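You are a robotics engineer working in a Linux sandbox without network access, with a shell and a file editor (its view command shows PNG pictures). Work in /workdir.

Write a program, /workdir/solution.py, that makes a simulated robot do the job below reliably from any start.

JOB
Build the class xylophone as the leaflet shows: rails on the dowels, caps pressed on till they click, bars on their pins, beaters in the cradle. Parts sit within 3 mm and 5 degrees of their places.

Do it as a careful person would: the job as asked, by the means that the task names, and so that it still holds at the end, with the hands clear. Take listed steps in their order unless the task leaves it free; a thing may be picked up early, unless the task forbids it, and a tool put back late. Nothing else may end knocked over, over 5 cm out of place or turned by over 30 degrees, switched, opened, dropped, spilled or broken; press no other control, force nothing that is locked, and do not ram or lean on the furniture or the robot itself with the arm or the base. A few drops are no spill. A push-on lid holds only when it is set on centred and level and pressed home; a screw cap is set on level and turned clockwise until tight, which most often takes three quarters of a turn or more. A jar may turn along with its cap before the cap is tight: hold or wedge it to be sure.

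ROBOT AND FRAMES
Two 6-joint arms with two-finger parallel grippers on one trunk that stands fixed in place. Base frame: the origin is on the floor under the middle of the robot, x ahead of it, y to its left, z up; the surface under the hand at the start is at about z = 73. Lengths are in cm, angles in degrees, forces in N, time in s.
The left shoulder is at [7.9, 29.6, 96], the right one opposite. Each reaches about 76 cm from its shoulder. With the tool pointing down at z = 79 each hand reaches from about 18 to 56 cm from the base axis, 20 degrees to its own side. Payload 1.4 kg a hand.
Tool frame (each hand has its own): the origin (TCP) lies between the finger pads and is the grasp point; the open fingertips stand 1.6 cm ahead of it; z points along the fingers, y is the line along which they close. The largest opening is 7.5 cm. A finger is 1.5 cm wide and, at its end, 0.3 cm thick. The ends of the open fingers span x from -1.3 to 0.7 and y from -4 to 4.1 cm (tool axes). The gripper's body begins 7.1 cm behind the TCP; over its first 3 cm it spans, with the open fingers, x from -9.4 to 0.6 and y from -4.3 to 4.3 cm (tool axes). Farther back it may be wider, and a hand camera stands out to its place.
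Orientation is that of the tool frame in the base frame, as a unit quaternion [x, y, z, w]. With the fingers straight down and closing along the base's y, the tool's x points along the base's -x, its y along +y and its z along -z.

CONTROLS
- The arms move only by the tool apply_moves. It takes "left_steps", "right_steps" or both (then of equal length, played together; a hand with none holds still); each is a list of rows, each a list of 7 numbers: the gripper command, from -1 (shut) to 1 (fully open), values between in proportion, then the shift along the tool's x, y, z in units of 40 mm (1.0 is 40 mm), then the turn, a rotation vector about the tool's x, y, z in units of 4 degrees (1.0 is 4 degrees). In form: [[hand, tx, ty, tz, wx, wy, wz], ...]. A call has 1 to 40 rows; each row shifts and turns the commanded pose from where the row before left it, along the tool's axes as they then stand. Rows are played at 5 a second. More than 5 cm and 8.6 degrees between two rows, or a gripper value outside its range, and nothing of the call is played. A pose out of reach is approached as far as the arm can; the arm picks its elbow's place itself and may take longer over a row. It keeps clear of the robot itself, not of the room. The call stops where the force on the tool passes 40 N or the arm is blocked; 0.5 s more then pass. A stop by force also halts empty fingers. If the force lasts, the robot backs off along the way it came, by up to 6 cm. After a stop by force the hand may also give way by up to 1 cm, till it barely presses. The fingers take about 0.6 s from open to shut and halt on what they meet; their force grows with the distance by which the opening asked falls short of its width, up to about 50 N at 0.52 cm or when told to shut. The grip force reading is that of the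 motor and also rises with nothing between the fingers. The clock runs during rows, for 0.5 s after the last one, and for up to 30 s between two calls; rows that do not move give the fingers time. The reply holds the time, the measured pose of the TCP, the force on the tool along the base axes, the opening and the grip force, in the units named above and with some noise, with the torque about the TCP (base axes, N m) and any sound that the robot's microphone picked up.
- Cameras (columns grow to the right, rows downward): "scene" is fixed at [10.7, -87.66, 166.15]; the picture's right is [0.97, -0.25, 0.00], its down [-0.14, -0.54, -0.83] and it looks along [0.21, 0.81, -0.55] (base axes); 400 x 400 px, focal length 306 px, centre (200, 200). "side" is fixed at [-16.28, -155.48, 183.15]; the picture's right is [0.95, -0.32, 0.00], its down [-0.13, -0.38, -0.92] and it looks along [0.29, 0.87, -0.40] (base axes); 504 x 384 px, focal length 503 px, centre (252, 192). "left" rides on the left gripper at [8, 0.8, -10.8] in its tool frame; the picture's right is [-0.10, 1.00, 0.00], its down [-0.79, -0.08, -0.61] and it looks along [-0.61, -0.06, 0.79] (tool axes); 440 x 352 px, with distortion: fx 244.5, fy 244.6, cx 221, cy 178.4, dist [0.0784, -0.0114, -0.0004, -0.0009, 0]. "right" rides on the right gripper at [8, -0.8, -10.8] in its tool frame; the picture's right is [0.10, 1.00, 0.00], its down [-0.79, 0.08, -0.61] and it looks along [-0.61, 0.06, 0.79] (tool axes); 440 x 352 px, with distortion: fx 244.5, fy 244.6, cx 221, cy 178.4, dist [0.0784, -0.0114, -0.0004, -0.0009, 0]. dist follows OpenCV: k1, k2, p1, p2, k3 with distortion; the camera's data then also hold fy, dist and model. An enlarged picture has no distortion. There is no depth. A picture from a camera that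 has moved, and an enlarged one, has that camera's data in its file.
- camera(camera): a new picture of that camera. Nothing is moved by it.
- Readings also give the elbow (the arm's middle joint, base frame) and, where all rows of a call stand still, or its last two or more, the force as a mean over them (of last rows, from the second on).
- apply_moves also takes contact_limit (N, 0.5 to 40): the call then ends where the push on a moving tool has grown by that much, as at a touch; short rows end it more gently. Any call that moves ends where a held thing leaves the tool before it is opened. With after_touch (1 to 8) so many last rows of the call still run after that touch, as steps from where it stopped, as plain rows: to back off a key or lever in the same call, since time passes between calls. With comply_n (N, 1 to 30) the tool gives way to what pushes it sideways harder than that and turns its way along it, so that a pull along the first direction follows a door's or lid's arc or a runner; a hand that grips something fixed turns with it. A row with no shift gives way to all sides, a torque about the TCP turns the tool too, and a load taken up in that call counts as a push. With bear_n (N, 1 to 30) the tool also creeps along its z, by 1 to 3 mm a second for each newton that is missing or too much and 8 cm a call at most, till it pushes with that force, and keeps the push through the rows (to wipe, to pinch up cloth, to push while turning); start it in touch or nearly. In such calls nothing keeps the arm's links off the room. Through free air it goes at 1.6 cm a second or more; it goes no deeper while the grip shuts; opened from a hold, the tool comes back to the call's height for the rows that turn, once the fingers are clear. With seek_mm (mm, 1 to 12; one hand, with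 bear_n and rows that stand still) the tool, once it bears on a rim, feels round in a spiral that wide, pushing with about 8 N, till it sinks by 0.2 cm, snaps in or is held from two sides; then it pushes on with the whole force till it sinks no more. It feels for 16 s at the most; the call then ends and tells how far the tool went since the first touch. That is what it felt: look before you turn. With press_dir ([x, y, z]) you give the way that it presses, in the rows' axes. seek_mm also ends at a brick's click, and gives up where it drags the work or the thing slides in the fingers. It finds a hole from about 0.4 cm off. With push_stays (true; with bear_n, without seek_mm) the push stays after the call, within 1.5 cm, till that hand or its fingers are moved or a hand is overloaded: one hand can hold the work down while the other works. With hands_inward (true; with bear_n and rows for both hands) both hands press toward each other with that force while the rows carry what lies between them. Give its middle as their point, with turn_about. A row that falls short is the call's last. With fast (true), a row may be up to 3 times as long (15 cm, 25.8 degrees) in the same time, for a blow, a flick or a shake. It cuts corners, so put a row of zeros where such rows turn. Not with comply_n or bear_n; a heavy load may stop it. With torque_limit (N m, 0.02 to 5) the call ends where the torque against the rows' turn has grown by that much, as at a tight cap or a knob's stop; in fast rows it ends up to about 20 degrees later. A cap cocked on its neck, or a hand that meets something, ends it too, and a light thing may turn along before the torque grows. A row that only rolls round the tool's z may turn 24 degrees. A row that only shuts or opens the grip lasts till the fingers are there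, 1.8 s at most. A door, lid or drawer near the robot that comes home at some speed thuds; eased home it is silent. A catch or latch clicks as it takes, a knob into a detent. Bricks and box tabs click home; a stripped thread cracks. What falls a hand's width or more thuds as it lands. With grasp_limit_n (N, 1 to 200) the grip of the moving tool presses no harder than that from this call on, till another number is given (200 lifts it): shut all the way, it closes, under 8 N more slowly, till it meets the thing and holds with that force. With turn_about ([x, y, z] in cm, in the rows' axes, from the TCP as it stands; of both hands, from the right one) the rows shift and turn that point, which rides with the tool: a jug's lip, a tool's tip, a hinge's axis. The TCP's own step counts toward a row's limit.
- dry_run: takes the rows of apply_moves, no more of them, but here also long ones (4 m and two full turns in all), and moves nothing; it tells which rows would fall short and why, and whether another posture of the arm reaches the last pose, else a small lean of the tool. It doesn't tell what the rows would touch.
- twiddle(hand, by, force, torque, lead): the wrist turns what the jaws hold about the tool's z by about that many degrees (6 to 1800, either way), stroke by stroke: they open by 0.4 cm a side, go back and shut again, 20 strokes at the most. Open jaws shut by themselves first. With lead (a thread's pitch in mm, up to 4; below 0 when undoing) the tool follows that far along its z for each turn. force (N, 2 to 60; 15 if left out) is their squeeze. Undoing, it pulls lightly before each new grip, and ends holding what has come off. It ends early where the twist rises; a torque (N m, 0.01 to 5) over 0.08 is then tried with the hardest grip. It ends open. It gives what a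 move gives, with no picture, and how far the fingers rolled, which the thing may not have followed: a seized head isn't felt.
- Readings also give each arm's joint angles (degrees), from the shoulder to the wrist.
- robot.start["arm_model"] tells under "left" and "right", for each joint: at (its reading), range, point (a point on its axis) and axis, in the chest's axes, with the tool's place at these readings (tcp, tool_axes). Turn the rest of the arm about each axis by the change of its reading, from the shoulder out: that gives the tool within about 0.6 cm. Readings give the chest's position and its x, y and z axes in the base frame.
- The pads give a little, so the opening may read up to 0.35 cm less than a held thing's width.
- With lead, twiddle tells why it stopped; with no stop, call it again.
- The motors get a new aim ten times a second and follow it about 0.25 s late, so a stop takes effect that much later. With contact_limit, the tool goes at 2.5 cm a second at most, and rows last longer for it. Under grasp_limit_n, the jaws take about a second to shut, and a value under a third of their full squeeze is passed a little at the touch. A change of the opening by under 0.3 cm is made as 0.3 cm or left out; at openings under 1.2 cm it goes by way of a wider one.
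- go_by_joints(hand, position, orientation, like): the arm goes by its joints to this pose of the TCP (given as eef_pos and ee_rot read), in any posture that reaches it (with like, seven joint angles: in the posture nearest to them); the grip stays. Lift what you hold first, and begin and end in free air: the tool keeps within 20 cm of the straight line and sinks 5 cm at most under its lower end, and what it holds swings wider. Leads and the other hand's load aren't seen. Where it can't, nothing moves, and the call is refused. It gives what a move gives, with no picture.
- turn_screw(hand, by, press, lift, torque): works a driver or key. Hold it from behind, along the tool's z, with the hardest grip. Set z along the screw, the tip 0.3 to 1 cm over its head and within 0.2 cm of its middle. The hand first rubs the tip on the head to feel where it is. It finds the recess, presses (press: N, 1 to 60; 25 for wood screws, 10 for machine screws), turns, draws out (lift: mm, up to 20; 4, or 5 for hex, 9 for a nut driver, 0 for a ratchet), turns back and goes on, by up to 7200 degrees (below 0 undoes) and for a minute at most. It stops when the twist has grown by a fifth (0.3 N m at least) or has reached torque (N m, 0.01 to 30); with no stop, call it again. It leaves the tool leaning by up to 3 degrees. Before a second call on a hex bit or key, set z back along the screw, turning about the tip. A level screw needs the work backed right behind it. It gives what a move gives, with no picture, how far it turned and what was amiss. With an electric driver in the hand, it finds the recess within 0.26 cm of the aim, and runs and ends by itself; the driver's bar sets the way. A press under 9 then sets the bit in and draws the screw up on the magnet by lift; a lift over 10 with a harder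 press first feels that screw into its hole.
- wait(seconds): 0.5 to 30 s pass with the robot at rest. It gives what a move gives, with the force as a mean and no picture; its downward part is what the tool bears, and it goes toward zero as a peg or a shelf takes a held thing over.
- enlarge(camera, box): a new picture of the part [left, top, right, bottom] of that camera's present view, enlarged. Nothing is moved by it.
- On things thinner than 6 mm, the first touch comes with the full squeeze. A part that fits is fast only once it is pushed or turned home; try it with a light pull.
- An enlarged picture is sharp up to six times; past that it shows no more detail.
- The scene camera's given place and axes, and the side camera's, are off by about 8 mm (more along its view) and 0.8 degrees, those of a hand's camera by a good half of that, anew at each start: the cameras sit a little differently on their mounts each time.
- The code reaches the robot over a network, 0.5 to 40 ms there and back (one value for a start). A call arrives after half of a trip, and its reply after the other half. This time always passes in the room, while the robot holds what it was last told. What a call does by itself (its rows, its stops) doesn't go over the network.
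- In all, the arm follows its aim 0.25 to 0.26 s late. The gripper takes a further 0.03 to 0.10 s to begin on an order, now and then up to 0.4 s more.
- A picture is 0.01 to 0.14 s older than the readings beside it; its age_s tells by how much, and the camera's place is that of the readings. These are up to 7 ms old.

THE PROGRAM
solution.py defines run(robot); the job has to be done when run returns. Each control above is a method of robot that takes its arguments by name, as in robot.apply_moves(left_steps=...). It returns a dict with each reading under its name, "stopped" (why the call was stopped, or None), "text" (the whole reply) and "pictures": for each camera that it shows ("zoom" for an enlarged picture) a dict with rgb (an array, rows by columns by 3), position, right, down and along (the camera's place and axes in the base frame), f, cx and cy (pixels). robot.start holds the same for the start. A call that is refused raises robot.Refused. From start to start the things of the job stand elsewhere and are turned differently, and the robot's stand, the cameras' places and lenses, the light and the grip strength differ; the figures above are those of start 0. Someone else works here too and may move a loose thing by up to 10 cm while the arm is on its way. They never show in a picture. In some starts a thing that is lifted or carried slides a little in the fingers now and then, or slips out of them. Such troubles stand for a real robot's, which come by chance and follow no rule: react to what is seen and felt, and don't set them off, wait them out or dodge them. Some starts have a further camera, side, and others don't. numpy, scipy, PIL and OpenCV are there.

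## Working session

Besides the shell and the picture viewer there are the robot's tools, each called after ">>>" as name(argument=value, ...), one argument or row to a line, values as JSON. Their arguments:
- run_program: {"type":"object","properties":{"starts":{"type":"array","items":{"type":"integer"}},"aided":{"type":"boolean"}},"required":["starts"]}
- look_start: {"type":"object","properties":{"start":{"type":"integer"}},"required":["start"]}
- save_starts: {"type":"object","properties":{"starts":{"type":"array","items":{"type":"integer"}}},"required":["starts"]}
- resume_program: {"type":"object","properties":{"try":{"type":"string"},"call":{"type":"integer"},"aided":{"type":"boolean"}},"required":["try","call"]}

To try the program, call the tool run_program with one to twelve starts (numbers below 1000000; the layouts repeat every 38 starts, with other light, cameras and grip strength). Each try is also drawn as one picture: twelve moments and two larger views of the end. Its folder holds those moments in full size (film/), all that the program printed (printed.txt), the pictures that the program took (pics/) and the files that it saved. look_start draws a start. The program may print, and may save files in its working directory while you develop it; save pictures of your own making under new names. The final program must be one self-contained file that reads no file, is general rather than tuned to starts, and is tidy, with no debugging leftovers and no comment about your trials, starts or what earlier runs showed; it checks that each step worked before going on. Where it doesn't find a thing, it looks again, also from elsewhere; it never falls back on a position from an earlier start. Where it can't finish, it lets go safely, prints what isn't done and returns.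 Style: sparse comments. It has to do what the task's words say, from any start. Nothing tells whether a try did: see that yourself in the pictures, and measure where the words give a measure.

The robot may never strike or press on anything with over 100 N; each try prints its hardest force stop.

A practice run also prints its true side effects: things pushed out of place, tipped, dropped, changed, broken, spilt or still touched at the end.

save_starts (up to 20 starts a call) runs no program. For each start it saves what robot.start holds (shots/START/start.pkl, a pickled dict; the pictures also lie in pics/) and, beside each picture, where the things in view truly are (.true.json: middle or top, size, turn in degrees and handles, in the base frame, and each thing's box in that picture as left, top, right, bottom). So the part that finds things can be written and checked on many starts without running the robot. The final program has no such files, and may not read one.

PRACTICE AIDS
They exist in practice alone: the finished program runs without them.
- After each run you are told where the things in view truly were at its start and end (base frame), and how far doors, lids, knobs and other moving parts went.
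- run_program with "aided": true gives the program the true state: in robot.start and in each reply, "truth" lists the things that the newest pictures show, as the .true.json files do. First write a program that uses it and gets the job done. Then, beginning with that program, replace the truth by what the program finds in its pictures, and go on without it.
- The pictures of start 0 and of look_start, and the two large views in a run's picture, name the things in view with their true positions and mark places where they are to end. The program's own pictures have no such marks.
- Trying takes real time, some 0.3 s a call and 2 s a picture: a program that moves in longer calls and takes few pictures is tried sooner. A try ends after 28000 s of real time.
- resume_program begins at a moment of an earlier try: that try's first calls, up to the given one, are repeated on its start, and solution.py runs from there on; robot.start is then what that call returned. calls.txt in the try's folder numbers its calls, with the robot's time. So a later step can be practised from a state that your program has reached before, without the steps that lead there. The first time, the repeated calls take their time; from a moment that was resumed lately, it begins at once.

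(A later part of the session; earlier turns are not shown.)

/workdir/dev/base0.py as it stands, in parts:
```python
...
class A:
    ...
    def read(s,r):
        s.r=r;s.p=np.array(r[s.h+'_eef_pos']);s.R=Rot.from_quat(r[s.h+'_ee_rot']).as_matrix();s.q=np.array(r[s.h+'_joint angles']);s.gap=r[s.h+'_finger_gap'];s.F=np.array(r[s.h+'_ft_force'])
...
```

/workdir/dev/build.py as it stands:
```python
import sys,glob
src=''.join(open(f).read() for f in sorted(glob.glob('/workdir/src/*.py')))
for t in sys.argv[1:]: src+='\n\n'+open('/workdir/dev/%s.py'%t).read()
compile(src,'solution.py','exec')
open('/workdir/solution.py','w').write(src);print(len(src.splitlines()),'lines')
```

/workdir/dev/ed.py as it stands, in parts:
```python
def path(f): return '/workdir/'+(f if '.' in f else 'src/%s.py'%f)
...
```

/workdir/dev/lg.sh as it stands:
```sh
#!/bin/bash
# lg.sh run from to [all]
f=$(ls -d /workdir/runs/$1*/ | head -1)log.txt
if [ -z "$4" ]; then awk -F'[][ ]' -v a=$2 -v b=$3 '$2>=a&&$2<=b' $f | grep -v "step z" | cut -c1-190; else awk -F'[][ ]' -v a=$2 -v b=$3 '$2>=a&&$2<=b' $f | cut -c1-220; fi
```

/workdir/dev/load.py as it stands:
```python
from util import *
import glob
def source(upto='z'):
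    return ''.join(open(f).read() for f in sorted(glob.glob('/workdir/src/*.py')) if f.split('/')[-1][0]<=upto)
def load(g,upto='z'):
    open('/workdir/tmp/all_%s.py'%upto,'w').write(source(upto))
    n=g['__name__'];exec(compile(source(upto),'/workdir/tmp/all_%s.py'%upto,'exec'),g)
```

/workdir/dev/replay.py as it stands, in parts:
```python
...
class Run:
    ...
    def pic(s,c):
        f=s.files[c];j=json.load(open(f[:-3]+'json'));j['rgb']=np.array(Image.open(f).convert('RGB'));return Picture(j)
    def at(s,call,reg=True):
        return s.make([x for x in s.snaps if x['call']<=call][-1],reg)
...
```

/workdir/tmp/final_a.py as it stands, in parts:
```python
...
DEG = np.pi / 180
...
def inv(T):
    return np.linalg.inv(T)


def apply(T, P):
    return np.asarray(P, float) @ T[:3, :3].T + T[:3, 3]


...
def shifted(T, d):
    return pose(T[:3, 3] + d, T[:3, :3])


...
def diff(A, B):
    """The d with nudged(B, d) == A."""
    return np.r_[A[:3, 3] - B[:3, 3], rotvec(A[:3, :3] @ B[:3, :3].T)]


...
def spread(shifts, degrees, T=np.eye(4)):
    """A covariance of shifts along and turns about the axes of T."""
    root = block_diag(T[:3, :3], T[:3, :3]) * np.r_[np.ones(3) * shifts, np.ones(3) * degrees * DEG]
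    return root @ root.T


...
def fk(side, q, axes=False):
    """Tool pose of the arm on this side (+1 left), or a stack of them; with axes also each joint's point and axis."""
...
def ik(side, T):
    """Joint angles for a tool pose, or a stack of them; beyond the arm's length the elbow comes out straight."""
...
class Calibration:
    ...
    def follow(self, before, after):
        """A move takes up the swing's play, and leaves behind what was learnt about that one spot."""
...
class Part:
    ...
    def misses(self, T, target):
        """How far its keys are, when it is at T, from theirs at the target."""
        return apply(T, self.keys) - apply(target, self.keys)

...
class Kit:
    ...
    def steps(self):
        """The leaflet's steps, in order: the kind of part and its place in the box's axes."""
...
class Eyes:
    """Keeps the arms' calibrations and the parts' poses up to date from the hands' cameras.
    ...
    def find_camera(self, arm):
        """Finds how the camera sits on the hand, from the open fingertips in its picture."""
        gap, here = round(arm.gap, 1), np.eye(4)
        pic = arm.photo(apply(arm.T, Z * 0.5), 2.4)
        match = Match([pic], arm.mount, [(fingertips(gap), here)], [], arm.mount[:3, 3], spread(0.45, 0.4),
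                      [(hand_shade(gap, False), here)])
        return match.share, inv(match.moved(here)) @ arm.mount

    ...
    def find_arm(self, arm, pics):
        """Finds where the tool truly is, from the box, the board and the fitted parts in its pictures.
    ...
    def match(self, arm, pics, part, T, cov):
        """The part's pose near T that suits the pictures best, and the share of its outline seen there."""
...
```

```bash
cd /workdir && dev/lg.sh 033_start472 0 131 | grep -v "detect\|fingers" | cut -c1-150 | head -60
```

```text
[9 9] eye left 0.97 [ 0.23  0.46 -0.13] [-0.21 -0.07  0.18]
[12 11]   reg l OK 0.87/228 [-1.86 -1.88  0.1 ] [ 3.59 -0.19  2.04] sd [0.08 0.09 0.11]
[12 11] LOOK [-16.   8.   0.]
[17 17]   reg l OK 0.76/143 [-0.26 -0.01  0.69] [0.17 0.1  0.03] sd [0.07 0.08 0.11]
[19 17]    missing ['rail', 'cap', 'cap', 'red', 'yellow', 'green', 'teal', 'blue', 'purple', 'pink', 'beater', 'beater']
[19 17] LOOK [-15.  30.   0.]
[23 34]   reg l OK 0.84/120 [-0.35  0.19  0.02] [-0.05  0.34  0.45] sd [0.1  0.1  0.09]
[24 34]    missing ['rail', 'cap', 'red', 'yellow', 'teal', 'purple', 'beater', 'beater']
[24 34] LOOK [ 9. 35.  0.]
[28 46]   reg l OK 0.92/130 [-0.54  0.75 -0.47] [ 0.06 -0.04  0.03] sd [0.08 0.09 0.07]
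[29 46]    missing ['rail', 'cap', 'red', 'yellow', 'teal', 'purple', 'beater']
[33 53] eye right 0.91 [-0.92  0.22  0.74] [ 0.08 -0.22 -0.03]
[37 57]   reg r OK 0.80/225 [-2.66 -0.03  0.33] [ 0.14 -3.02 -0.9 ] sd [0.07 0.13 0.11]
[37 57] LOOK [-16.  -8.   0.]
[43 63]   reg r OK 0.85/198 [-0.31 -0.1   0.02] [ 0.05 -0.16 -0.15] sd [0.08 0.08 0.1 ]
[44 63]    missing ['rail', 'red', 'yellow', 'teal', 'purple', 'beater']
[44 63] LOOK [-15. -30.   0.]
[48 73]   reg r OK 0.85/108 [-0.04  0.03 -0.1 ] [0.35 0.06 0.01] sd [0.12 0.14 0.1 ]
[48 73]    missing ['rail', 'teal', 'purple', 'beater']
[48 73] LOOK [  9. -35.   0.]
[52 88]   reg r OK 0.74/116 [ 0.01 -0.   -0.22] [ 0.2   0.31 -0.03] sd [0.08 0.08 0.06]
[53 88]    missing ['rail']
[54 95] LOOK [ 19. -32.   0.] 19 0.72
[58 100]   reg r OK 0.76/96 [ 0.02 -0.11  0.01] [ 0.04 -0.07 -0.15] sd [0.07 0.08 0.05]
[58 100]    missing ['rail']
[58 100] LOOK [19. 32.  0.] 19 0.72
[63 110]   reg l OK 0.95/114 [0.01 0.05 0.04] [ 0.1  -0.05  0.02] sd [0.07 0.08 0.06]
[63 110]    missing ['rail']
[63 110] LOOK [  5. -48.   0.] 19 0.72
[68 121]   reg r FAIL 0.81/22 [0. 0. 0.] [0. 0. 0.] sd [0.12 0.14 0.11]
[68 121]    missing ['rail']
[68 121] LOOK [ 5. 48.  0.] 19 0.72
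[73 131]   reg l FAIL 0.88/17 [0. 0. 0.] [0. 0. 0.] sd [0.13 0.15 0.12]
[73 131]    missing ['rail']
[73 131] LOOK [-17. -46.   0.] 19 0.72
[78 140]   reg r OK 0.87/73 [-0.06  0.04 -0.04] [ 0.05  0.06 -0.02] sd [0.06 0.1  0.13]
[78 140]    missing ['rail']
[78 140] LOOK [-17.  46.   0.] 19 0.72
[83 149]   reg l OK 0.89/99 [-0.01  0.17  0.13] [-0.53  0.11  0.19] sd [0.09 0.09 0.12]
[83 149]    missing ['rail']
[83 149] LOOK [-22. -26.   0.] 19 0.72
[88 159]   reg r OK 0.87/110 [-0.03  0.02 -0.  ] [-0.02  0.03 -0.01] sd [0.07 0.08 0.08]
[88 159]    missing []
[88 159] PICK rail right at [ 37.27 -13.38  74.23] up [-0.01 -0.    1.  ] pitch 30 yaw -0 cost 2.2 open 3.6+1.0 to [ 60.25 -13.    78.2 ] up [0. 0. 1.
[94 168]   reg r OK 0.93/405 [-0.16  0.03  0.01] [0.07 0.01 0.11] sd [0.03 0.03 0.03]
[94 168]   see lying rail 1 [0.86]  [ 0.14  0.36 -0.07] [0.36 0.02 0.19] box [-14.59  -0.02  -0.04] tilt 0.0 
[102 174]   reg r OK 0.90/289 [-0.03 -0.01 -0.02] [-0.    0.12 -0.  ] sd [0.03 0.03 0.02]
[102 174]   see lying rail 1 [0.78]  [0.03 0.01 0.02] [-0.05 -0.33 -0.03] box [-14.56  -0.01  -0.01] tilt 0.3 
[104 177] PUT rail [8.25 0.   4.  ]
[109 186]   reg r OK 0.98/316 [ 0.09 -0.08  0.07] [ 0.03  0.08 -0.1 ] sd [0.04 0.04 0.04]
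[109 186]   see held rail 1 [0.81] [-0.03  0.    0.09] [0.13 1.18 0.06] box [ 8.24 -0.49  8.23] tilt 1.4
[115 190]   reg r OK 0.95/151 [ 0.03  0.03 -0.04] [0.04 0.09 0.05] sd [0.04 0.04 0.04]
[115 190]   see held rail 1 [0.81] [-0.05  0.01  0.02] [0.1  0.14 0.15] box [ 7.99 -0.07  6.6 ] tilt 1.1
[124 196]   reg r OK 0.90/44 [ 0.04 -0.02  0.04] [-0.01  0.05  0.02] sd [0.05 0.04 0.04]
[124 196]   see held rail 1 [0.85] [0.01 0.   0.  ] [ 0.01 -0.18 -0.02] box [ 8.27 -0.02  4.17] tilt 1.2
[130 201]   reg r OK 0.95/169 [-0.03  0.02 -0.03] [ 0.02  0.04 -0.  ] sd [0.05 0.05 0.04]
[130 201]   see lying rail 1 [0.74]  [-0.01  0.03  0.1 ] [ 0.16 -0.15  0.12] box [8.25 0.03 4.1 ] tilt 0.2 
[130 201] PICK rail right at [ 31.78 -19.26  74.17] up [ 0. -0.  1.] pitch 15 yaw -1 cost 0.5 open 3.6+1.0 to [ 52.23 -13.    78.2 ] up [0. 0. 1.] cpu
```

```bash
cd /workdir && python3 - <<'E'
import glob,json,os,numpy as np,cv2
d='runs/032_start472'
calls=[int(l.split()[0]) for l in open(d+'/calls.txt') if 'enlarge' in l]
fs=sorted(glob.glob(d+'/pics/*_zoom.png'),key=lambda f:int(os.path.basename(f).split('_')[0]))
z=[(c,f,json.load(open(f[:-3]+'json'))) for c,f in zip(calls,fs) if 138<=c<=430]
print([(c,np.round(j['position'],1).tolist()) for c,f,j in z if j['f']>300][:26:1])
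ims=[]
for c,f,j in z:
    if j['f']>300 and c in (149,155,178,218,254,276,395,407):
        im=cv2.resize(cv2.imread(f),None,fx=.7,fy=.7);cv2.putText(im,str(c),(2,14),0,.5,(0,255,255),2);ims.append(im)
ims+=[0*ims[0]]*(-len(ims)%4)
cv2.imwrite('tmp/seq.jpg',np.vstack([np.hstack(ims[i:i+4]) for i in range(0,len(ims),4)]))
E
```

```text
[(142, [26.6, -17.8, 83.1]), (149, [49.2, -18.7, 91.4]), (155, [48.7, -17.9, 89.4]), (167, [49.4, -18.3, 89.4]), (178, [49.1, -18.4, 89.5]), (193, [49.2, -17.9, 89.2]), (206, [49.1, -18.1, 89.2]), (218, [49.1, -18.2, 89.2]), (230, [49.0, -18.2, 89.0]), (242, [45.2, -18.6, 89.9]), (254, [45.7, -15.3, 91.6]), (264, [46.3, -15.7, 87.1]), (271, [49.4, -15.2, 90.5]), (276, [49.2, -15.0, 89.3]), (287, [49.4, -14.8, 89.5]), (299, [49.4, -15.1, 89.3]), (309, [49.5, -15.1, 89.5]), (320, [49.1, -15.1, 89.1]), (334, [49.5, -14.9, 89.6]), (347, [49.4, -15.3, 89.4]), (359, [45.0, -15.7, 90.2]), (371, [45.8, -19.1, 91.6]), (382, [46.1, -19.0, 86.8]), (389, [49.2, -18.3, 90.1]), (395, [49.0, -18.0, 89.2]), (407, [49.4, -17.9, 89.4])]
```

View /workdir/tmp/seq.jpg

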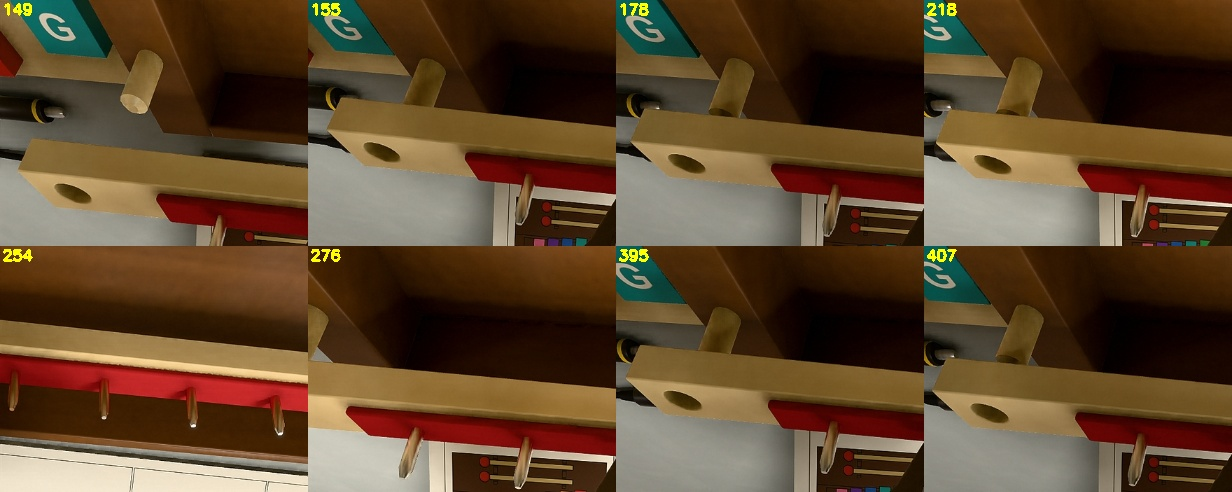

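```bash
cd /workdir && python3 -c "
import json,glob
j=json.load(open(glob.glob('shots/16/pics/*right*.true.json')[0]));t=j if isinstance(j,list) else list(j.values())[0];print(str([x for x in t if 'rail' in x['name']][0])[:400])"; cd dev; cat > t5.py <<'E'
from replay import *
r=Run('033_start472');e,a,_=r.at(115);kit=e.kit;part=a.holds;grip0=a.grip
old=Run.__new__(Run);d='/workdir/runs/032_start472/'
calls=[int(l.split()[0]) for l in open(d+'calls.txt') if 'enlarge' in l]
old.files=dict(zip(calls,sorted(glob.glob(d+'pics/*_zoom.png'),key=lambda f:int(os.path.basename(f).split('_')[0]))))
st=pickle.load(open('/workdir/shots/16/start.pkl','rb'));p0=r.pic(115);mount=inv(fk(-1,a.q))@p0.read
tg=[T for T in kit.T@list(kit.steps())[0][1]@part.turns if (T[:3,0]@(a.T@inv(a.grip))[:3,0])>0][0]
for c in (149,155,167,178,193,206,218,230,271,276,287,299,309,320,334,347,389,395,407):
    pics=[old.pic(c-1),old.pic(c)];q=ik(-1,pics[0].read@inv(mount));a.cal.follow(a.q,q);a.q=q
    e.find_arm(a,pics)
    if c in(149,271,389): a.grip=inv(shifted(tg,Z*(a.T[2,3]-(tg@grip0)[2,3])))@a.T
    for k in range(3 if c in(149,271,389) else 1):
        T,sh=e.match(a,pics,part,a.T@inv(a.grip),spread((.5,.3,.5),(2,3,2),a.T) if c in(149,271,389) and k<2 else spread((0.08, 0.06, 0.08), (0.7, 1.2, 0.7), a.T));a.grip=inv(T)@a.T
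    print(c,'%.2f'%sh,part.misses(T,tg).ravel(),'roll %.1f'%(np.arcsin(T[2,1])/DEG))
E
python3 t5.py
```

```text
149 0.77 [-0.52 -0.93  4.38  0.22 -0.96  4.35] roll 1.6
155 0.85 [-0.63 -0.39  2.34 -0.22 -0.42  2.5 ] roll 0.7
167 0.82 [ 0.23 -0.88  2.28  0.41 -0.89  2.57] roll 1.3
178 0.82 [-0.29 -0.7   2.74  0.17 -0.72  2.54] roll 1.7
193 0.81 [-0.1  -0.48  2.29  0.29 -0.5   2.4 ] roll 1.4
206 0.81 [-0.34 -0.45  2.51  0.16 -0.48  2.42] roll 1.5
218 0.81 [-0.2  -0.32  2.99  0.32 -0.34  2.34] roll 1.1
230 0.81 [-0.25 -0.6   2.38  0.15 -0.62  2.45] roll 0.8
271 0.78 [-0.14 -0.8   3.25  0.17 -0.81  3.41] roll 1.8
276 0.79 [-0.23 -0.44  2.53  0.23 -0.46  2.34] roll 0.6
287 0.81 [-0.1  -0.44  2.45  0.25 -0.46  2.57] roll 1.4
299 0.82 [-0.22 -0.52  2.24  0.18 -0.54  2.35] roll 1.4
309 0.81 [ 0.02 -0.6   2.53  0.34 -0.62  2.68] roll 1.0
320 0.82 [-0.45 -0.52  2.21  0.04 -0.55  2.26] roll 0.9
334 0.79 [-0.08 -0.24  2.96  0.27 -0.26  2.53] roll 1.7
347 0.82 [-0.16 -0.62  2.65  0.28 -0.65  2.61] roll 0.9
389 0.82 [-0.25 -0.73  3.02 -0.22 -0.73  3.08] roll 2.1
395 0.83 [-0.43 -0.38  2.61 -0.02 -0.4   2.18] roll 1.0
407 0.81 [-0.19 -0.27  2.49  0.24 -0.3   2.51] roll 1.5Traceback (most recent call last):
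  File "<string>", line 3, in <module>
    j=json.load(open(glob.glob('shots/16/pics/*right*.true.json')[0]));t=j if isinstance(j,list) else list(j.values())[0];print(str([x for x in t if 'rail' in x['name']][0])[:400])
                                                                                                                                                ^
TypeError: 'float' object is not iterable
```

```bash
cd /workdir/dev; cat > t6.py <<'E'
from replay import *
r=Run('033_start472');e,a,_=r.at(115);mount=inv(fk(-1,a.q))@r.pic(115).read
for d in ('/workdir/runs/032_start472/','/workdir/runs/033_start472/'):
    old=Run.__new__(Run);calls=[int(l.split()[0]) for l in open(d+'calls.txt') if 'enlarge' in l]
    old.files=dict(zip(calls,sorted(glob.glob(d+'pics/*_zoom.png'),key=lambda f:int(os.path.basename(f).split('_')[0]))))
    for c in [c for c in calls if 29<c<45]:
        pic=old.pic(c)
        if 500<pic.f<600:
            for gap in (7.4,7.5):
                a.gap=gap;a.mount=mount;a.photo=lambda *k:pic;s,E=e.find_camera(a);print(d[-13:],c,gap,'%.2f'%s,diff(E,mount)[:3],diff(E,mount)[3:]/DEG)
E
python3 t6.py; grep -h "eye " ../runs/03[013]_*/log.txt | awk '{$1="";$2="";print}' | sed 's/\] \[.*//' | tr '\n' ';' | cut -c1-1500
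```

```text
032_start472/ 34 7.4 0.91 [-1.01  0.23  0.9 ] [ 0.09 -0.21 -0.02]
032_start472/ 34 7.5 0.91 [-0.92  0.22  0.74] [ 0.09 -0.22 -0.03]
033_start472/ 33 7.4 0.91 [-1.    0.23  0.9 ] [ 0.09 -0.21 -0.02]
033_start472/ 33 7.5 0.91 [-0.92  0.22  0.74] [ 0.08 -0.22 -0.03]
  eye left 0.94 [-0.75 -0.01 0.27;  eye right 0.91 [ 0. -0.39 0.64;  eye left 0.96 [-0.26 -0.06 0.24;  eye right 0.87 [-0.47 -0.28 0.39;  eye left 0.97 [-0.2 -0.41 0.37;  eye right 0.90 [ 0.36 0.25 -0.04;  eye left 0.95 [-0.16 -0.38 0.19;  eye right 0.92 [ 0.11 -0.6 -0.6 ;  eye left 0.96 [ 0.55 -0.07 -0.35;  eye right 0.81 [ 0.79 -0.34 0.03;  eye left 0.96 [ 0.26 -0.19 -0.34;  eye right 0.94 [0.67 0.22 0.07;  eye left 0.95 [ 0.22 0.08 -0.45;  eye right 0.89 [ 0.09 -0.02 -0.15;  eye left 0.97 [-0.03 0.13 -0.23;  eye right 0.91 [-0.21 0.33 0.95;  eye left 0.95 [0.38 0.15 0.29;  eye right 0.96 [ 0.23 0.08 -0.43;  eye left 0.95 [-0.43 -0.45 0.66;  eye right 0.96 [ 0.16 -0.21 -0.18;  eye left 0.97 [ 0.97 -0.02 -0.84;  eye right 0.92 [-0.75 0.19 0.58;  eye left 0.96 [ 0.32 0.23 -0.53;  eye right 0.93 [-0.1 -0. 0.68;  eye left 0.95 [-0.17 0.46 1.28;  eye right 0.84 [ 0.38 -0.34 -0.06;  eye left 0.97 [0.67 0.07 0.14;  eye right 0.95 [-0.08 -0.04 -0.2 ;  eye left 0.94 [ 0.1 -0.28 0.23;  eye right 0.96 [-0.09 0.19 -0.38;  eye left 0.95 [-0.37 -0.49 0.88;  eye right 0.94 [-0.23 -0.22 -0.21;  eye left 0.93 [-0.04 0.05 0.06;  eye right 0.97 [ 0.26 0.07 -0.14;  eye left 0.95 [ 0.17 -0.07 -0.24;  eye right 0.91 [ 0.48 -0.09 0.31;  eye left 0.97 [ 0.23 0.46 -0.13;  eye right 0.91 [-0.92 0.22 0.74;
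```

```bash
cd /workdir/dev; cat > t7.py <<'E'
from replay import *
r=Run('033_start472');e,a,_=r.at(115,False);mount=inv(fk(-1,a.q))@r.pic(115).read;held=a.holds,a.grip
e2,a,_=r.at(53,False);kit=e.kit
for p,p2 in zip(kit.parts,r.at(94,False)[0].kit.parts): p.T=p2.T
d='/workdir/runs/032_start472/';old=Run.__new__(Run);calls=[int(l.split()[0]) for l in open(d+'calls.txt') if 'enlarge' in l]
old.files=dict(zip(calls,sorted(glob.glob(d+'pics/*_zoom.png'),key=lambda f:int(os.path.basename(f).split('_')[0]))))
_M=Match
class Match(_M):
    def __init__(s,*k): _M.__init__(s,*k);globals()['last']=s
import replay;replay.Match=Match;Eyes.find_arm.__globals__['Match']=Match
for c in [c for c in calls if 54<c<235]:
    p=old.pic(c);j=json.load(open(old.files[c][:-3]+'json'))
    if p.f>300 or abs(np.linalg.norm(p.f-r.pic(115-1).f))>1e-3: continue
    pics=[p]+([old.pic(c+1)] if c+1 in old.files and 500<old.pic(c+1).f<700 else [])
    q=ik(-1,p.read@inv(mount))
    if not np.isfinite(q).all() or p.read[1,3]>5: continue
    a.cal.follow(a.q,q);a.q=q;a.gap=7.5 if c<128 else 4.6 if c<145 else 3.42
    if c>145: a.holds,a.grip=held
    T=a.T;ok=e.find_arm(a,pics)
    print(c,len(pics),ok,'%.2f/%d'%(last.share,last.count),diff(a.T,T)[:3],diff(a.T,T)[3:]/DEG,'read',p.read[:3,3],apply(inv(kit.T),(a.T@inv(a.grip))[:3,3]) if a.holds else '')
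print([r.pic(c).read[:3,3] for c in (109,115,124)])
E
python3 t7.py
```

```text
57 1 True 0.79/92 [ 0.01 -0.08 -0.21] [ 0.23  0.24 -0.13] read [ 42.67 -45.7   99.84] 
68 1 False 0.92/22 [0. 0. 0.] [0. 0. 0.] read [ 35.95 -55.11 101.82] 
79 1 True 0.83/82 [-0.08  0.03 -0.07] [ 0.16  0.12 -0.01] read [ 22.41 -54.95 103.38] 
89 1 True 0.95/104 [-0.05  0.04 -0.02] [-0.02  0.11  0.03] read [ 17.51 -38.45 102.38] 
99 1 True 0.96/109 [ 0.05  0.01 -0.  ] [-0.05  0.08  0.03] read [ 17.76 -22.94 102.78] 
104 1 False 0.64/94 [0. 0. 0.] [0. 0. 0.] read [ 18.02  -0.91 103.92] 
109 1 True 0.86/275 [ 0.01 -0.19  0.03] [-0.04 -0.14 -0.35] read [ 33.92 -21.61 103.6 ] 
114 1 False 0.47/127 [0. 0. 0.] [0. 0. 0.] read [ 29.67   2.52 102.41] 
119 1 True 0.77/170 [ 0.07 -0.21 -0.  ] [-0.   -0.02 -0.27] read [ 40.11 -21.89 102.16] 
124 2 True 0.88/380 [-0.17  0.1  -0.03] [0.07 0.04 0.2 ] read [ 26.92 -18.06  87.16] 
132 2 True 0.88/270 [-0.03  0.01  0.02] [ 0.04  0.13 -0.01] read [ 26.88 -18.58  82.61] 
141 2 True 0.88/279 [-0.02  0.07  0.  ] [0.01 0.09 0.09] read [ 26.59 -17.81  83.06] 
148 2 True 0.96/282 [ 0.06  0.07 -0.02] [0.03 0.09 0.03] read [ 49.18 -18.7   91.44] [ 8.42 -0.98  8.43]
154 2 True 0.65/206 [-0.1   0.27  0.05] [ 0.99 -4.92  4.17] read [ 48.7  -17.93  89.4 ] [ 7.95 -0.4   6.81]
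166 2 True 0.72/226 [-1.08 -0.27  0.24] [ 0.54 -1.71  0.81] read [ 49.4  -18.34  89.41] [ 7.54 -0.8   7.09]
177 2 True 0.51/162 [-0.51 -0.04  0.14] [ 0.64 -1.44  0.91] read [ 49.11 -18.45  89.51] [ 6.87 -0.62  7.47]
192 2 False 0.49/159 [0. 0. 0.] [0. 0. 0.] read [ 49.16 -17.93  89.2 ] [ 7.19 -0.51  7.15]
205 2 True 0.50/161 [-0.06  0.04  0.01] [ 0.13 -0.39  0.31] read [ 49.06 -18.14  89.26] [ 7.05 -0.37  7.24]
217 2 True 0.53/169 [-0.04 -0.03  0.01] [ 0.01 -0.36  0.25] read [ 49.13 -18.18  89.16] [ 7.33 -0.22  7.36]
229 2 True 0.50/160 [-0.38  0.22  0.01] [ 0.56 -0.92  1.28] read [ 49.   -18.25  89.04] [ 7.   -0.49  7.21]
[array([ 48.96, -18.01,  91.39]), array([ 48.59, -17.34,  89.65]), array([ 48.61, -17.35,  86.7 ])]
```

```bash
cd /workdir && python3 dev/build.py && cmp solution.py tmp/final_a.py && echo SAME && wc -l solution.py && ls && ls -d */ && grep -n "open(\|pickle\|np.load\|imread\|imwrite\|truth" solution.py | head
```

```text
1888 lines
SAME
1888 solution.py
dev
pics
runs
shots
solution.py
src
start0
tmp
dev/
pics/
runs/
shots/
src/
start0/
tmp/
```

```bash
cd /workdir && cat src/h_job.py
```

```text
# ---------------------------------------------------------------- the job

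class Job:
    def __init__(self, robot):
        self.kit = Kit()
        self.eyes = Eyes(self.kit)
        self.arms = [Arm(robot, "left"), Arm(robot, "right")]
        self.shunned = []

    def home(self, arm):
        return tool((26, 47 * arm.side, 95), 40 * DEG * arm.side, 10 * DEG)

    def park(self, arm):
        if np.linalg.norm(arm.T[:3, 3] - self.home(arm)[:3, 3]) > 8:
            arm.run(route(self.kit, arm, self.home(arm)))

    def find_bearings(self, arm):
        """Finds how the arm's camera sits, and then where the box is."""
        found, others = [], [tool((x, y * arm.side, 95), 0, 5 * DEG) for x, y in ((30, 35), (30, 25), (38, 42))]
        for T in [self.home(arm)] + others:
            arm.swing(T)
            found.append(self.eyes.find_camera(arm))
            if found[-1][0] > 0.8:
                break
        arm.eye = max(found, key=lambda f: f[0])[1]
        for x, y in ((30, 8), (34, 20), (34, -4), (40, 10), (30, 32)):
            arm.swing(tool((x, y * arm.side, 97), 0, 5 * DEG))
            if self.eyes.find_box(arm):
                return
        raise Trouble("the box isn't seen")

    def travel(self, arm, goal, opening=0):
        self.park(self.arms[arm is self.arms[0]])
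        if 0 < opening < arm.opening:
            arm.fingers(opening)
        arm.run(route(self.kit, arm, goal))
        if opening > arm.opening:
            arm.fingers(opening)
        arm.anchor()

    def camera_over(self, point, height):
        """Brings a camera over the point; returns its arm, or None if it doesn't get there."""
        arm = self.arms[int(point[1] < self.kit.T[1, 3])]
        goal = view(arm, point, height)
        if goal is not None:
            with contextlib.suppress(Trouble):
                self.travel(arm, goal, 7.5)
                return arm
        return None

    def look_at(self, point, height=19, least=0.78):
        arm = self.camera_over(point, height)
        if arm:
            self.eyes.scan(arm, self.eyes.look(arm), least)

    def look_for(self, part, height, aside=0, around=True):
        arm = self.camera_over(apply(part.T, part.mark) + aside, height)
        return arm is not None and self.eyes.see_lying(arm, part, around)

    def read_letters(self, part):
        """Looks at a bar that stands on its edge from both sides, to tell its top from its underside."""
        for side in (1, -1):
            if part.kind in BARS and part.T is not None and abs(part.T[2, 1]) > 0.7:
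                self.look_for(part, 14, side * 11 * unit(part.T[:3, 2] * (1, 1, 0)))

    def survey(self):
        for arm in self.arms:
            arm.swing(self.home(arm))
        for arm in self.arms:
            self.find_bearings(arm)
            for x, y in ((-16, 8), (-15, 30), (9, 35)):
                self.look_at(apply(self.kit.T, (x, y * arm.side, 0)))
            self.park(arm)

    def search(self, parts):
        """Looks all over till these parts are found: first where one was last, and in the end from closer by."""
        grid = [(19, 32), (5, 48), (-17, 46), (-22, 26), (-23, 6), (-6, 8), (6, 8), (-4, 28)]
        points = [apply(self.kit.T, (x, y * side, 0)) for x, y in grid for side in (-1, 1)]
        last = [np.r_[p.last[:2], self.kit.T[2, 3]] for p in parts if p.T is None and p.last is not None][:1]
        if last:
            points = last + sorted(points, key=lambda point: np.linalg.norm(point - last[0]))
        for height, least in ((19, 0.72), (13, 0.6)):
            for point in points:
                if any(p.T is None for p in parts):
                    self.look_at(point, height, least)
            for part in parts:
                if part.T is None and part.hint[1] is not None:
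                    part.T = part.hint[1]
                    if not self.look_for(part, 17):
                        self.eyes.disprove(part)
        for part in parts:
            part.last = None

    def find_again(self, arm, part, around=True):
        """Looks at the part that the arm has come for; it may have been moved meanwhile."""
        before = part.T
        if not self.eyes.see_lying(arm, part, around) and around:
            self.eyes.disprove(part)
            raise Trouble(f"the {part.name} isn't where it was")
        if np.linalg.norm(diff(part.T, before) * (1, 1, 1, 10, 10, 10)) > 1.2:
            raise Trouble(f"the {part.name} has moved")

    def pick(self, part, arm, grip):
        mark, approach = apply(part.T, part.mark), grip.pose @ pose(Y * (grip.spares[0] - grip.spares[1]) / 2)
        hover = shifted(part.T @ approach, Z * HOVER)
        outlook = view(arm, mark, 15) if hidden(arm, hover, mark) else None
        self.travel(arm, hover if outlook is None else outlook, grip.width + grip.spares.sum())
        self.find_again(arm, part)
        if outlook is not None:
            self.travel(arm, shifted(part.T @ approach, Z * HOVER))
            self.eyes.look(arm)
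        self.shunned.append((part, arm, grip.pose))
        for _ in range(3):
            goal = part.T @ approach
            up = unit(Z - goal[:3, 1] * goal[2, 1])
            arm.line(shifted(goal, up * 1.8), 0.7)
            if not arm.lower(goal, up=up):
                raise Trouble(f"the fingers don't get down around the {part.name}")
            self.find_again(arm, part, around=False)
            if np.linalg.norm(apply(arm.T, Z * PAD) - apply(part.T @ approach, Z * PAD)) < 0.45:
                break
        held = inv(part.T) @ arm.T
        held = held @ pose(Y * apply(inv(held) @ grip.pose, Z * PAD)[1])
        arm.fingers(0)
        if not (grip.width - 0.45 if grip.square else 0.6) < arm.gap < grip.width + 0.2:
            part.lose()
            raise Trouble(f"the fingers didn't close on the {part.name}")
        arm.holds, arm.grip, arm.width = part, held, arm.gap
        arm.rise(2.5)

    def offset(self, arm, target):
        return arm.holds.misses(arm.T @ inv(arm.grip), target)

    def check_hold(self, arm, target):
        """A cap doesn't show against the box, nor a beater against the board; there the fingers' gap has to do."""
        faint = arm.holds.kind in ("cap", "beater")
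        if not (abs(arm.gap - arm.width) < 0.3 and (self.eyes.see_held(arm, target) or faint)):
            raise Trouble(f"the {arm.holds.name} isn't seen between the fingers")
        if arm.slack(target @ arm.grip) < 0:
            raise Trouble(f"the {arm.holds.name} has slid in the fingers")

    def sink(self, arm, target, guide):
        """Lets the held part down onto its pins or dowels and leans on it lightly; tells whether it slid over them."""
        def height():
            return self.offset(arm, target)[:, 2].mean()

        arm.lower(shifted(target @ arm.grip, Z * (guide - 0.5)), free=False)
        for force in (3, 6):
            if height() > guide - 0.4:
                arm.bear(-Z * force)
        return height() < guide - 0.4

    def lower_onto(self, arm, target):
        """Brings the held part down over its pins or dowels, as far as it goes freely."""
        guide = arm.holds.guide
        self.check_hold(arm, target)
        if np.abs(self.offset(arm, shifted(target, Z * (guide + 2)))).max() > 0.8:
            arm.line(shifted(target @ arm.grip, Z * (guide + 2)), 0.7)
        for aside in [(0, 0, 0)] * 3 + [rot(Z * a * DEG) @ X * 0.15 for a in (0, 180, 90, 270)]:
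            aim = shifted(target, aside)
            arm.lower(shifted(aim @ arm.grip, Z * (guide + 0.6)))
            self.check_hold(arm, target)
            if self.sink(arm, aim, guide):
                arm.lower(target @ arm.grip, free=False)
                self.check_hold(arm, target)
                miss = np.abs(self.offset(arm, target))
                if miss[:, :2].max() < 0.45 and miss[:, 2].max() < 0.8:
                    return
            arm.rise(guide + 1.5 - self.offset(arm, target)[:, 2].min())
        raise Trouble(f"the {arm.holds.name} doesn't go on")

    def press(self, arm):
        """Presses down harder and harder till it clicks, or the hand begins to tip."""
        start = arm.T
        with contextlib.suppress(Trouble):
            for force in (10, 16, 21, 25, 29, 33, 37, 41):
                if not arm.clicked and np.linalg.norm(diff(arm.T, start)[3:]) < 5 * DEG:
                    arm.bear(-Z * force)
        arm.bear(-Z * 0)

    def let_go(self, arm):
        """Opens and rises; a hand that leans sideways first draws its lower finger out from under the part."""
        arm.holds = None
        arm.fingers(arm.gap + 0.5)
        if abs(arm.T[2, 1]) > 0.3:
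            arm.line(arm.T @ pose(-Z * 2.5), 0.7)
        arm.rise(HOVER)

    def put_on(self, arm, target):
        part, arm.clicked = arm.holds, False
        self.travel(arm, shifted(target @ arm.grip, Z * (part.guide + 2)))
        self.lower_onto(arm, target)
        if part.kind == "cap":
            self.press(arm)
        part.T = target = part.unrolled(target)
        self.let_go(arm)
        if part.kind == "cap":
            fitted = arm.clicked
        else:
            relief = Relief(self.kit.obstacles())
            arm.fingers(next((w for w in (6, 4.5, 3) if relief.gaps(arm.T, hand_cloud(w), 0.5) > 0.5), arm.opening))
            fitted = self.eyes.see_lying(arm, part) and part.seated(target)
        if not fitted:
            raise Trouble(f"the {part.name} isn't seated")
        part.T, part.fitted = target, True

    def set_down(self, arm, spot):
        part = arm.holds
        self.travel(arm, shifted(spot @ arm.grip, Z * HOVER))
        seen = self.eyes.see_held(arm, spot)
        arm.line(shifted(spot @ arm.grip, Z * 1.2), 0.7)
        arm.lower(shifted(spot @ arm.grip, -Z * 0.1), free=False)
        part.T = spot
        if not (seen and part.upright(spot)):
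            part.lose()
            part.hint = 0.65, part.settled(spot)
        self.let_go(arm)

    def recover(self, arm):
        """Gets the hand empty and clear again after a step that went wrong."""
        for _ in range(3):
            with contextlib.suppress(Trouble):
                if arm.holds:
                    arm.fingers(0)
                    if arm.gap < 0.5:
                        arm.holds.lose(arm.T[:3, 3])
                        arm.holds = None
                if arm.holds:
                    self.set_down(arm, nearest_spot(self.kit, arm))
                elif arm.T[2, 3] < self.kit.T[2, 3] + 11:
                    arm.fingers(max(arm.opening, arm.gap + 0.5))
                    arm.rise(HOVER)
                return
        raise Trouble(f"the {arm.hand} arm doesn't get clear")

    def choose(self, kind, targets):
        """The part of this kind that is easiest to bring to the targets, and its next move."""
        parts = [p for p in self.kit.parts if p.kind == kind and not p.fitted]
        for leeway in (2, 1, 0):
            self.kit.leeway = leeway
            self.search(parts + [p for p in self.kit.parts if p.last is not None])
            self.read_letters(parts[0])
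            known = [p for p in parts if p.T is not None]
            if not known:
                raise Trouble(f"the {parts[0].name} isn't found")
            there = [p for p in known if (np.abs(apply(inv(self.kit.T), p.T[:3, 3])[:2]) < (11, 17)).all()]
            moves = [(p, plan(self.kit, self.arms, p, targets, [s[1:] for s in self.shunned if s[0] is p]))
                     for p in there or known]
            if any(move for _, move in moves):
                return min((m for m in moves if m[1]), key=lambda m: m[1].cost)
            for part in there or known:
                if not self.look_for(part, 15):
                    self.eyes.disprove(part)
        raise Trouble(f"the {parts[0].name} can't be taken where it lies")

    def fit(self, kind, place):
        targets = self.kit.T @ place @ Part(kind).turns
        self.shunned = []
        for _ in range(16):
            part, move = self.choose(kind, targets)
            try:
                self.pick(part, move.arm, move.grip)
                if any(np.allclose(move.target, T) for T in targets):
                    self.put_on(move.arm, move.target)
                    return part
                self.set_down(move.arm, move.target)
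            except Trouble:
                self.recover(move.arm)
        raise Trouble(f"the {part.name} doesn't get to its place")

    def stays(self, part):
        """Looks at a fitted part once more; if two views both have it off its place, it counts as loose again."""
        target = part.T
        for height in (15, 18):
            part.T = target
            if self.look_for(part, height, around=False) and part.seated(target, 0.9):
                part.T = target
                return True
        part.fitted = False
        return False

    def build(self):
        self.survey()
        self.search(self.kit.parts)
        for part, place in [(self.fit(kind, place), place) for kind, place in self.kit.steps()]:
            if not (part.firm or self.stays(part)):
                self.fit(part.kind, place)

    def finish(self):
        for arm in self.arms:
            with contextlib.suppress(Trouble):
                if self.kit.T is not None:
                    self.recover(arm)
                    self.park(arm)


def run(robot):
    job = Job(robot)
    try:
        job.build()
    except Exception as trouble:
        left = ", ".join(part.name for part in job.kit.parts if not part.fitted)
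        print(f"Not finished: {trouble}. Still to be fitted: {left}.")
    job.finish()
```

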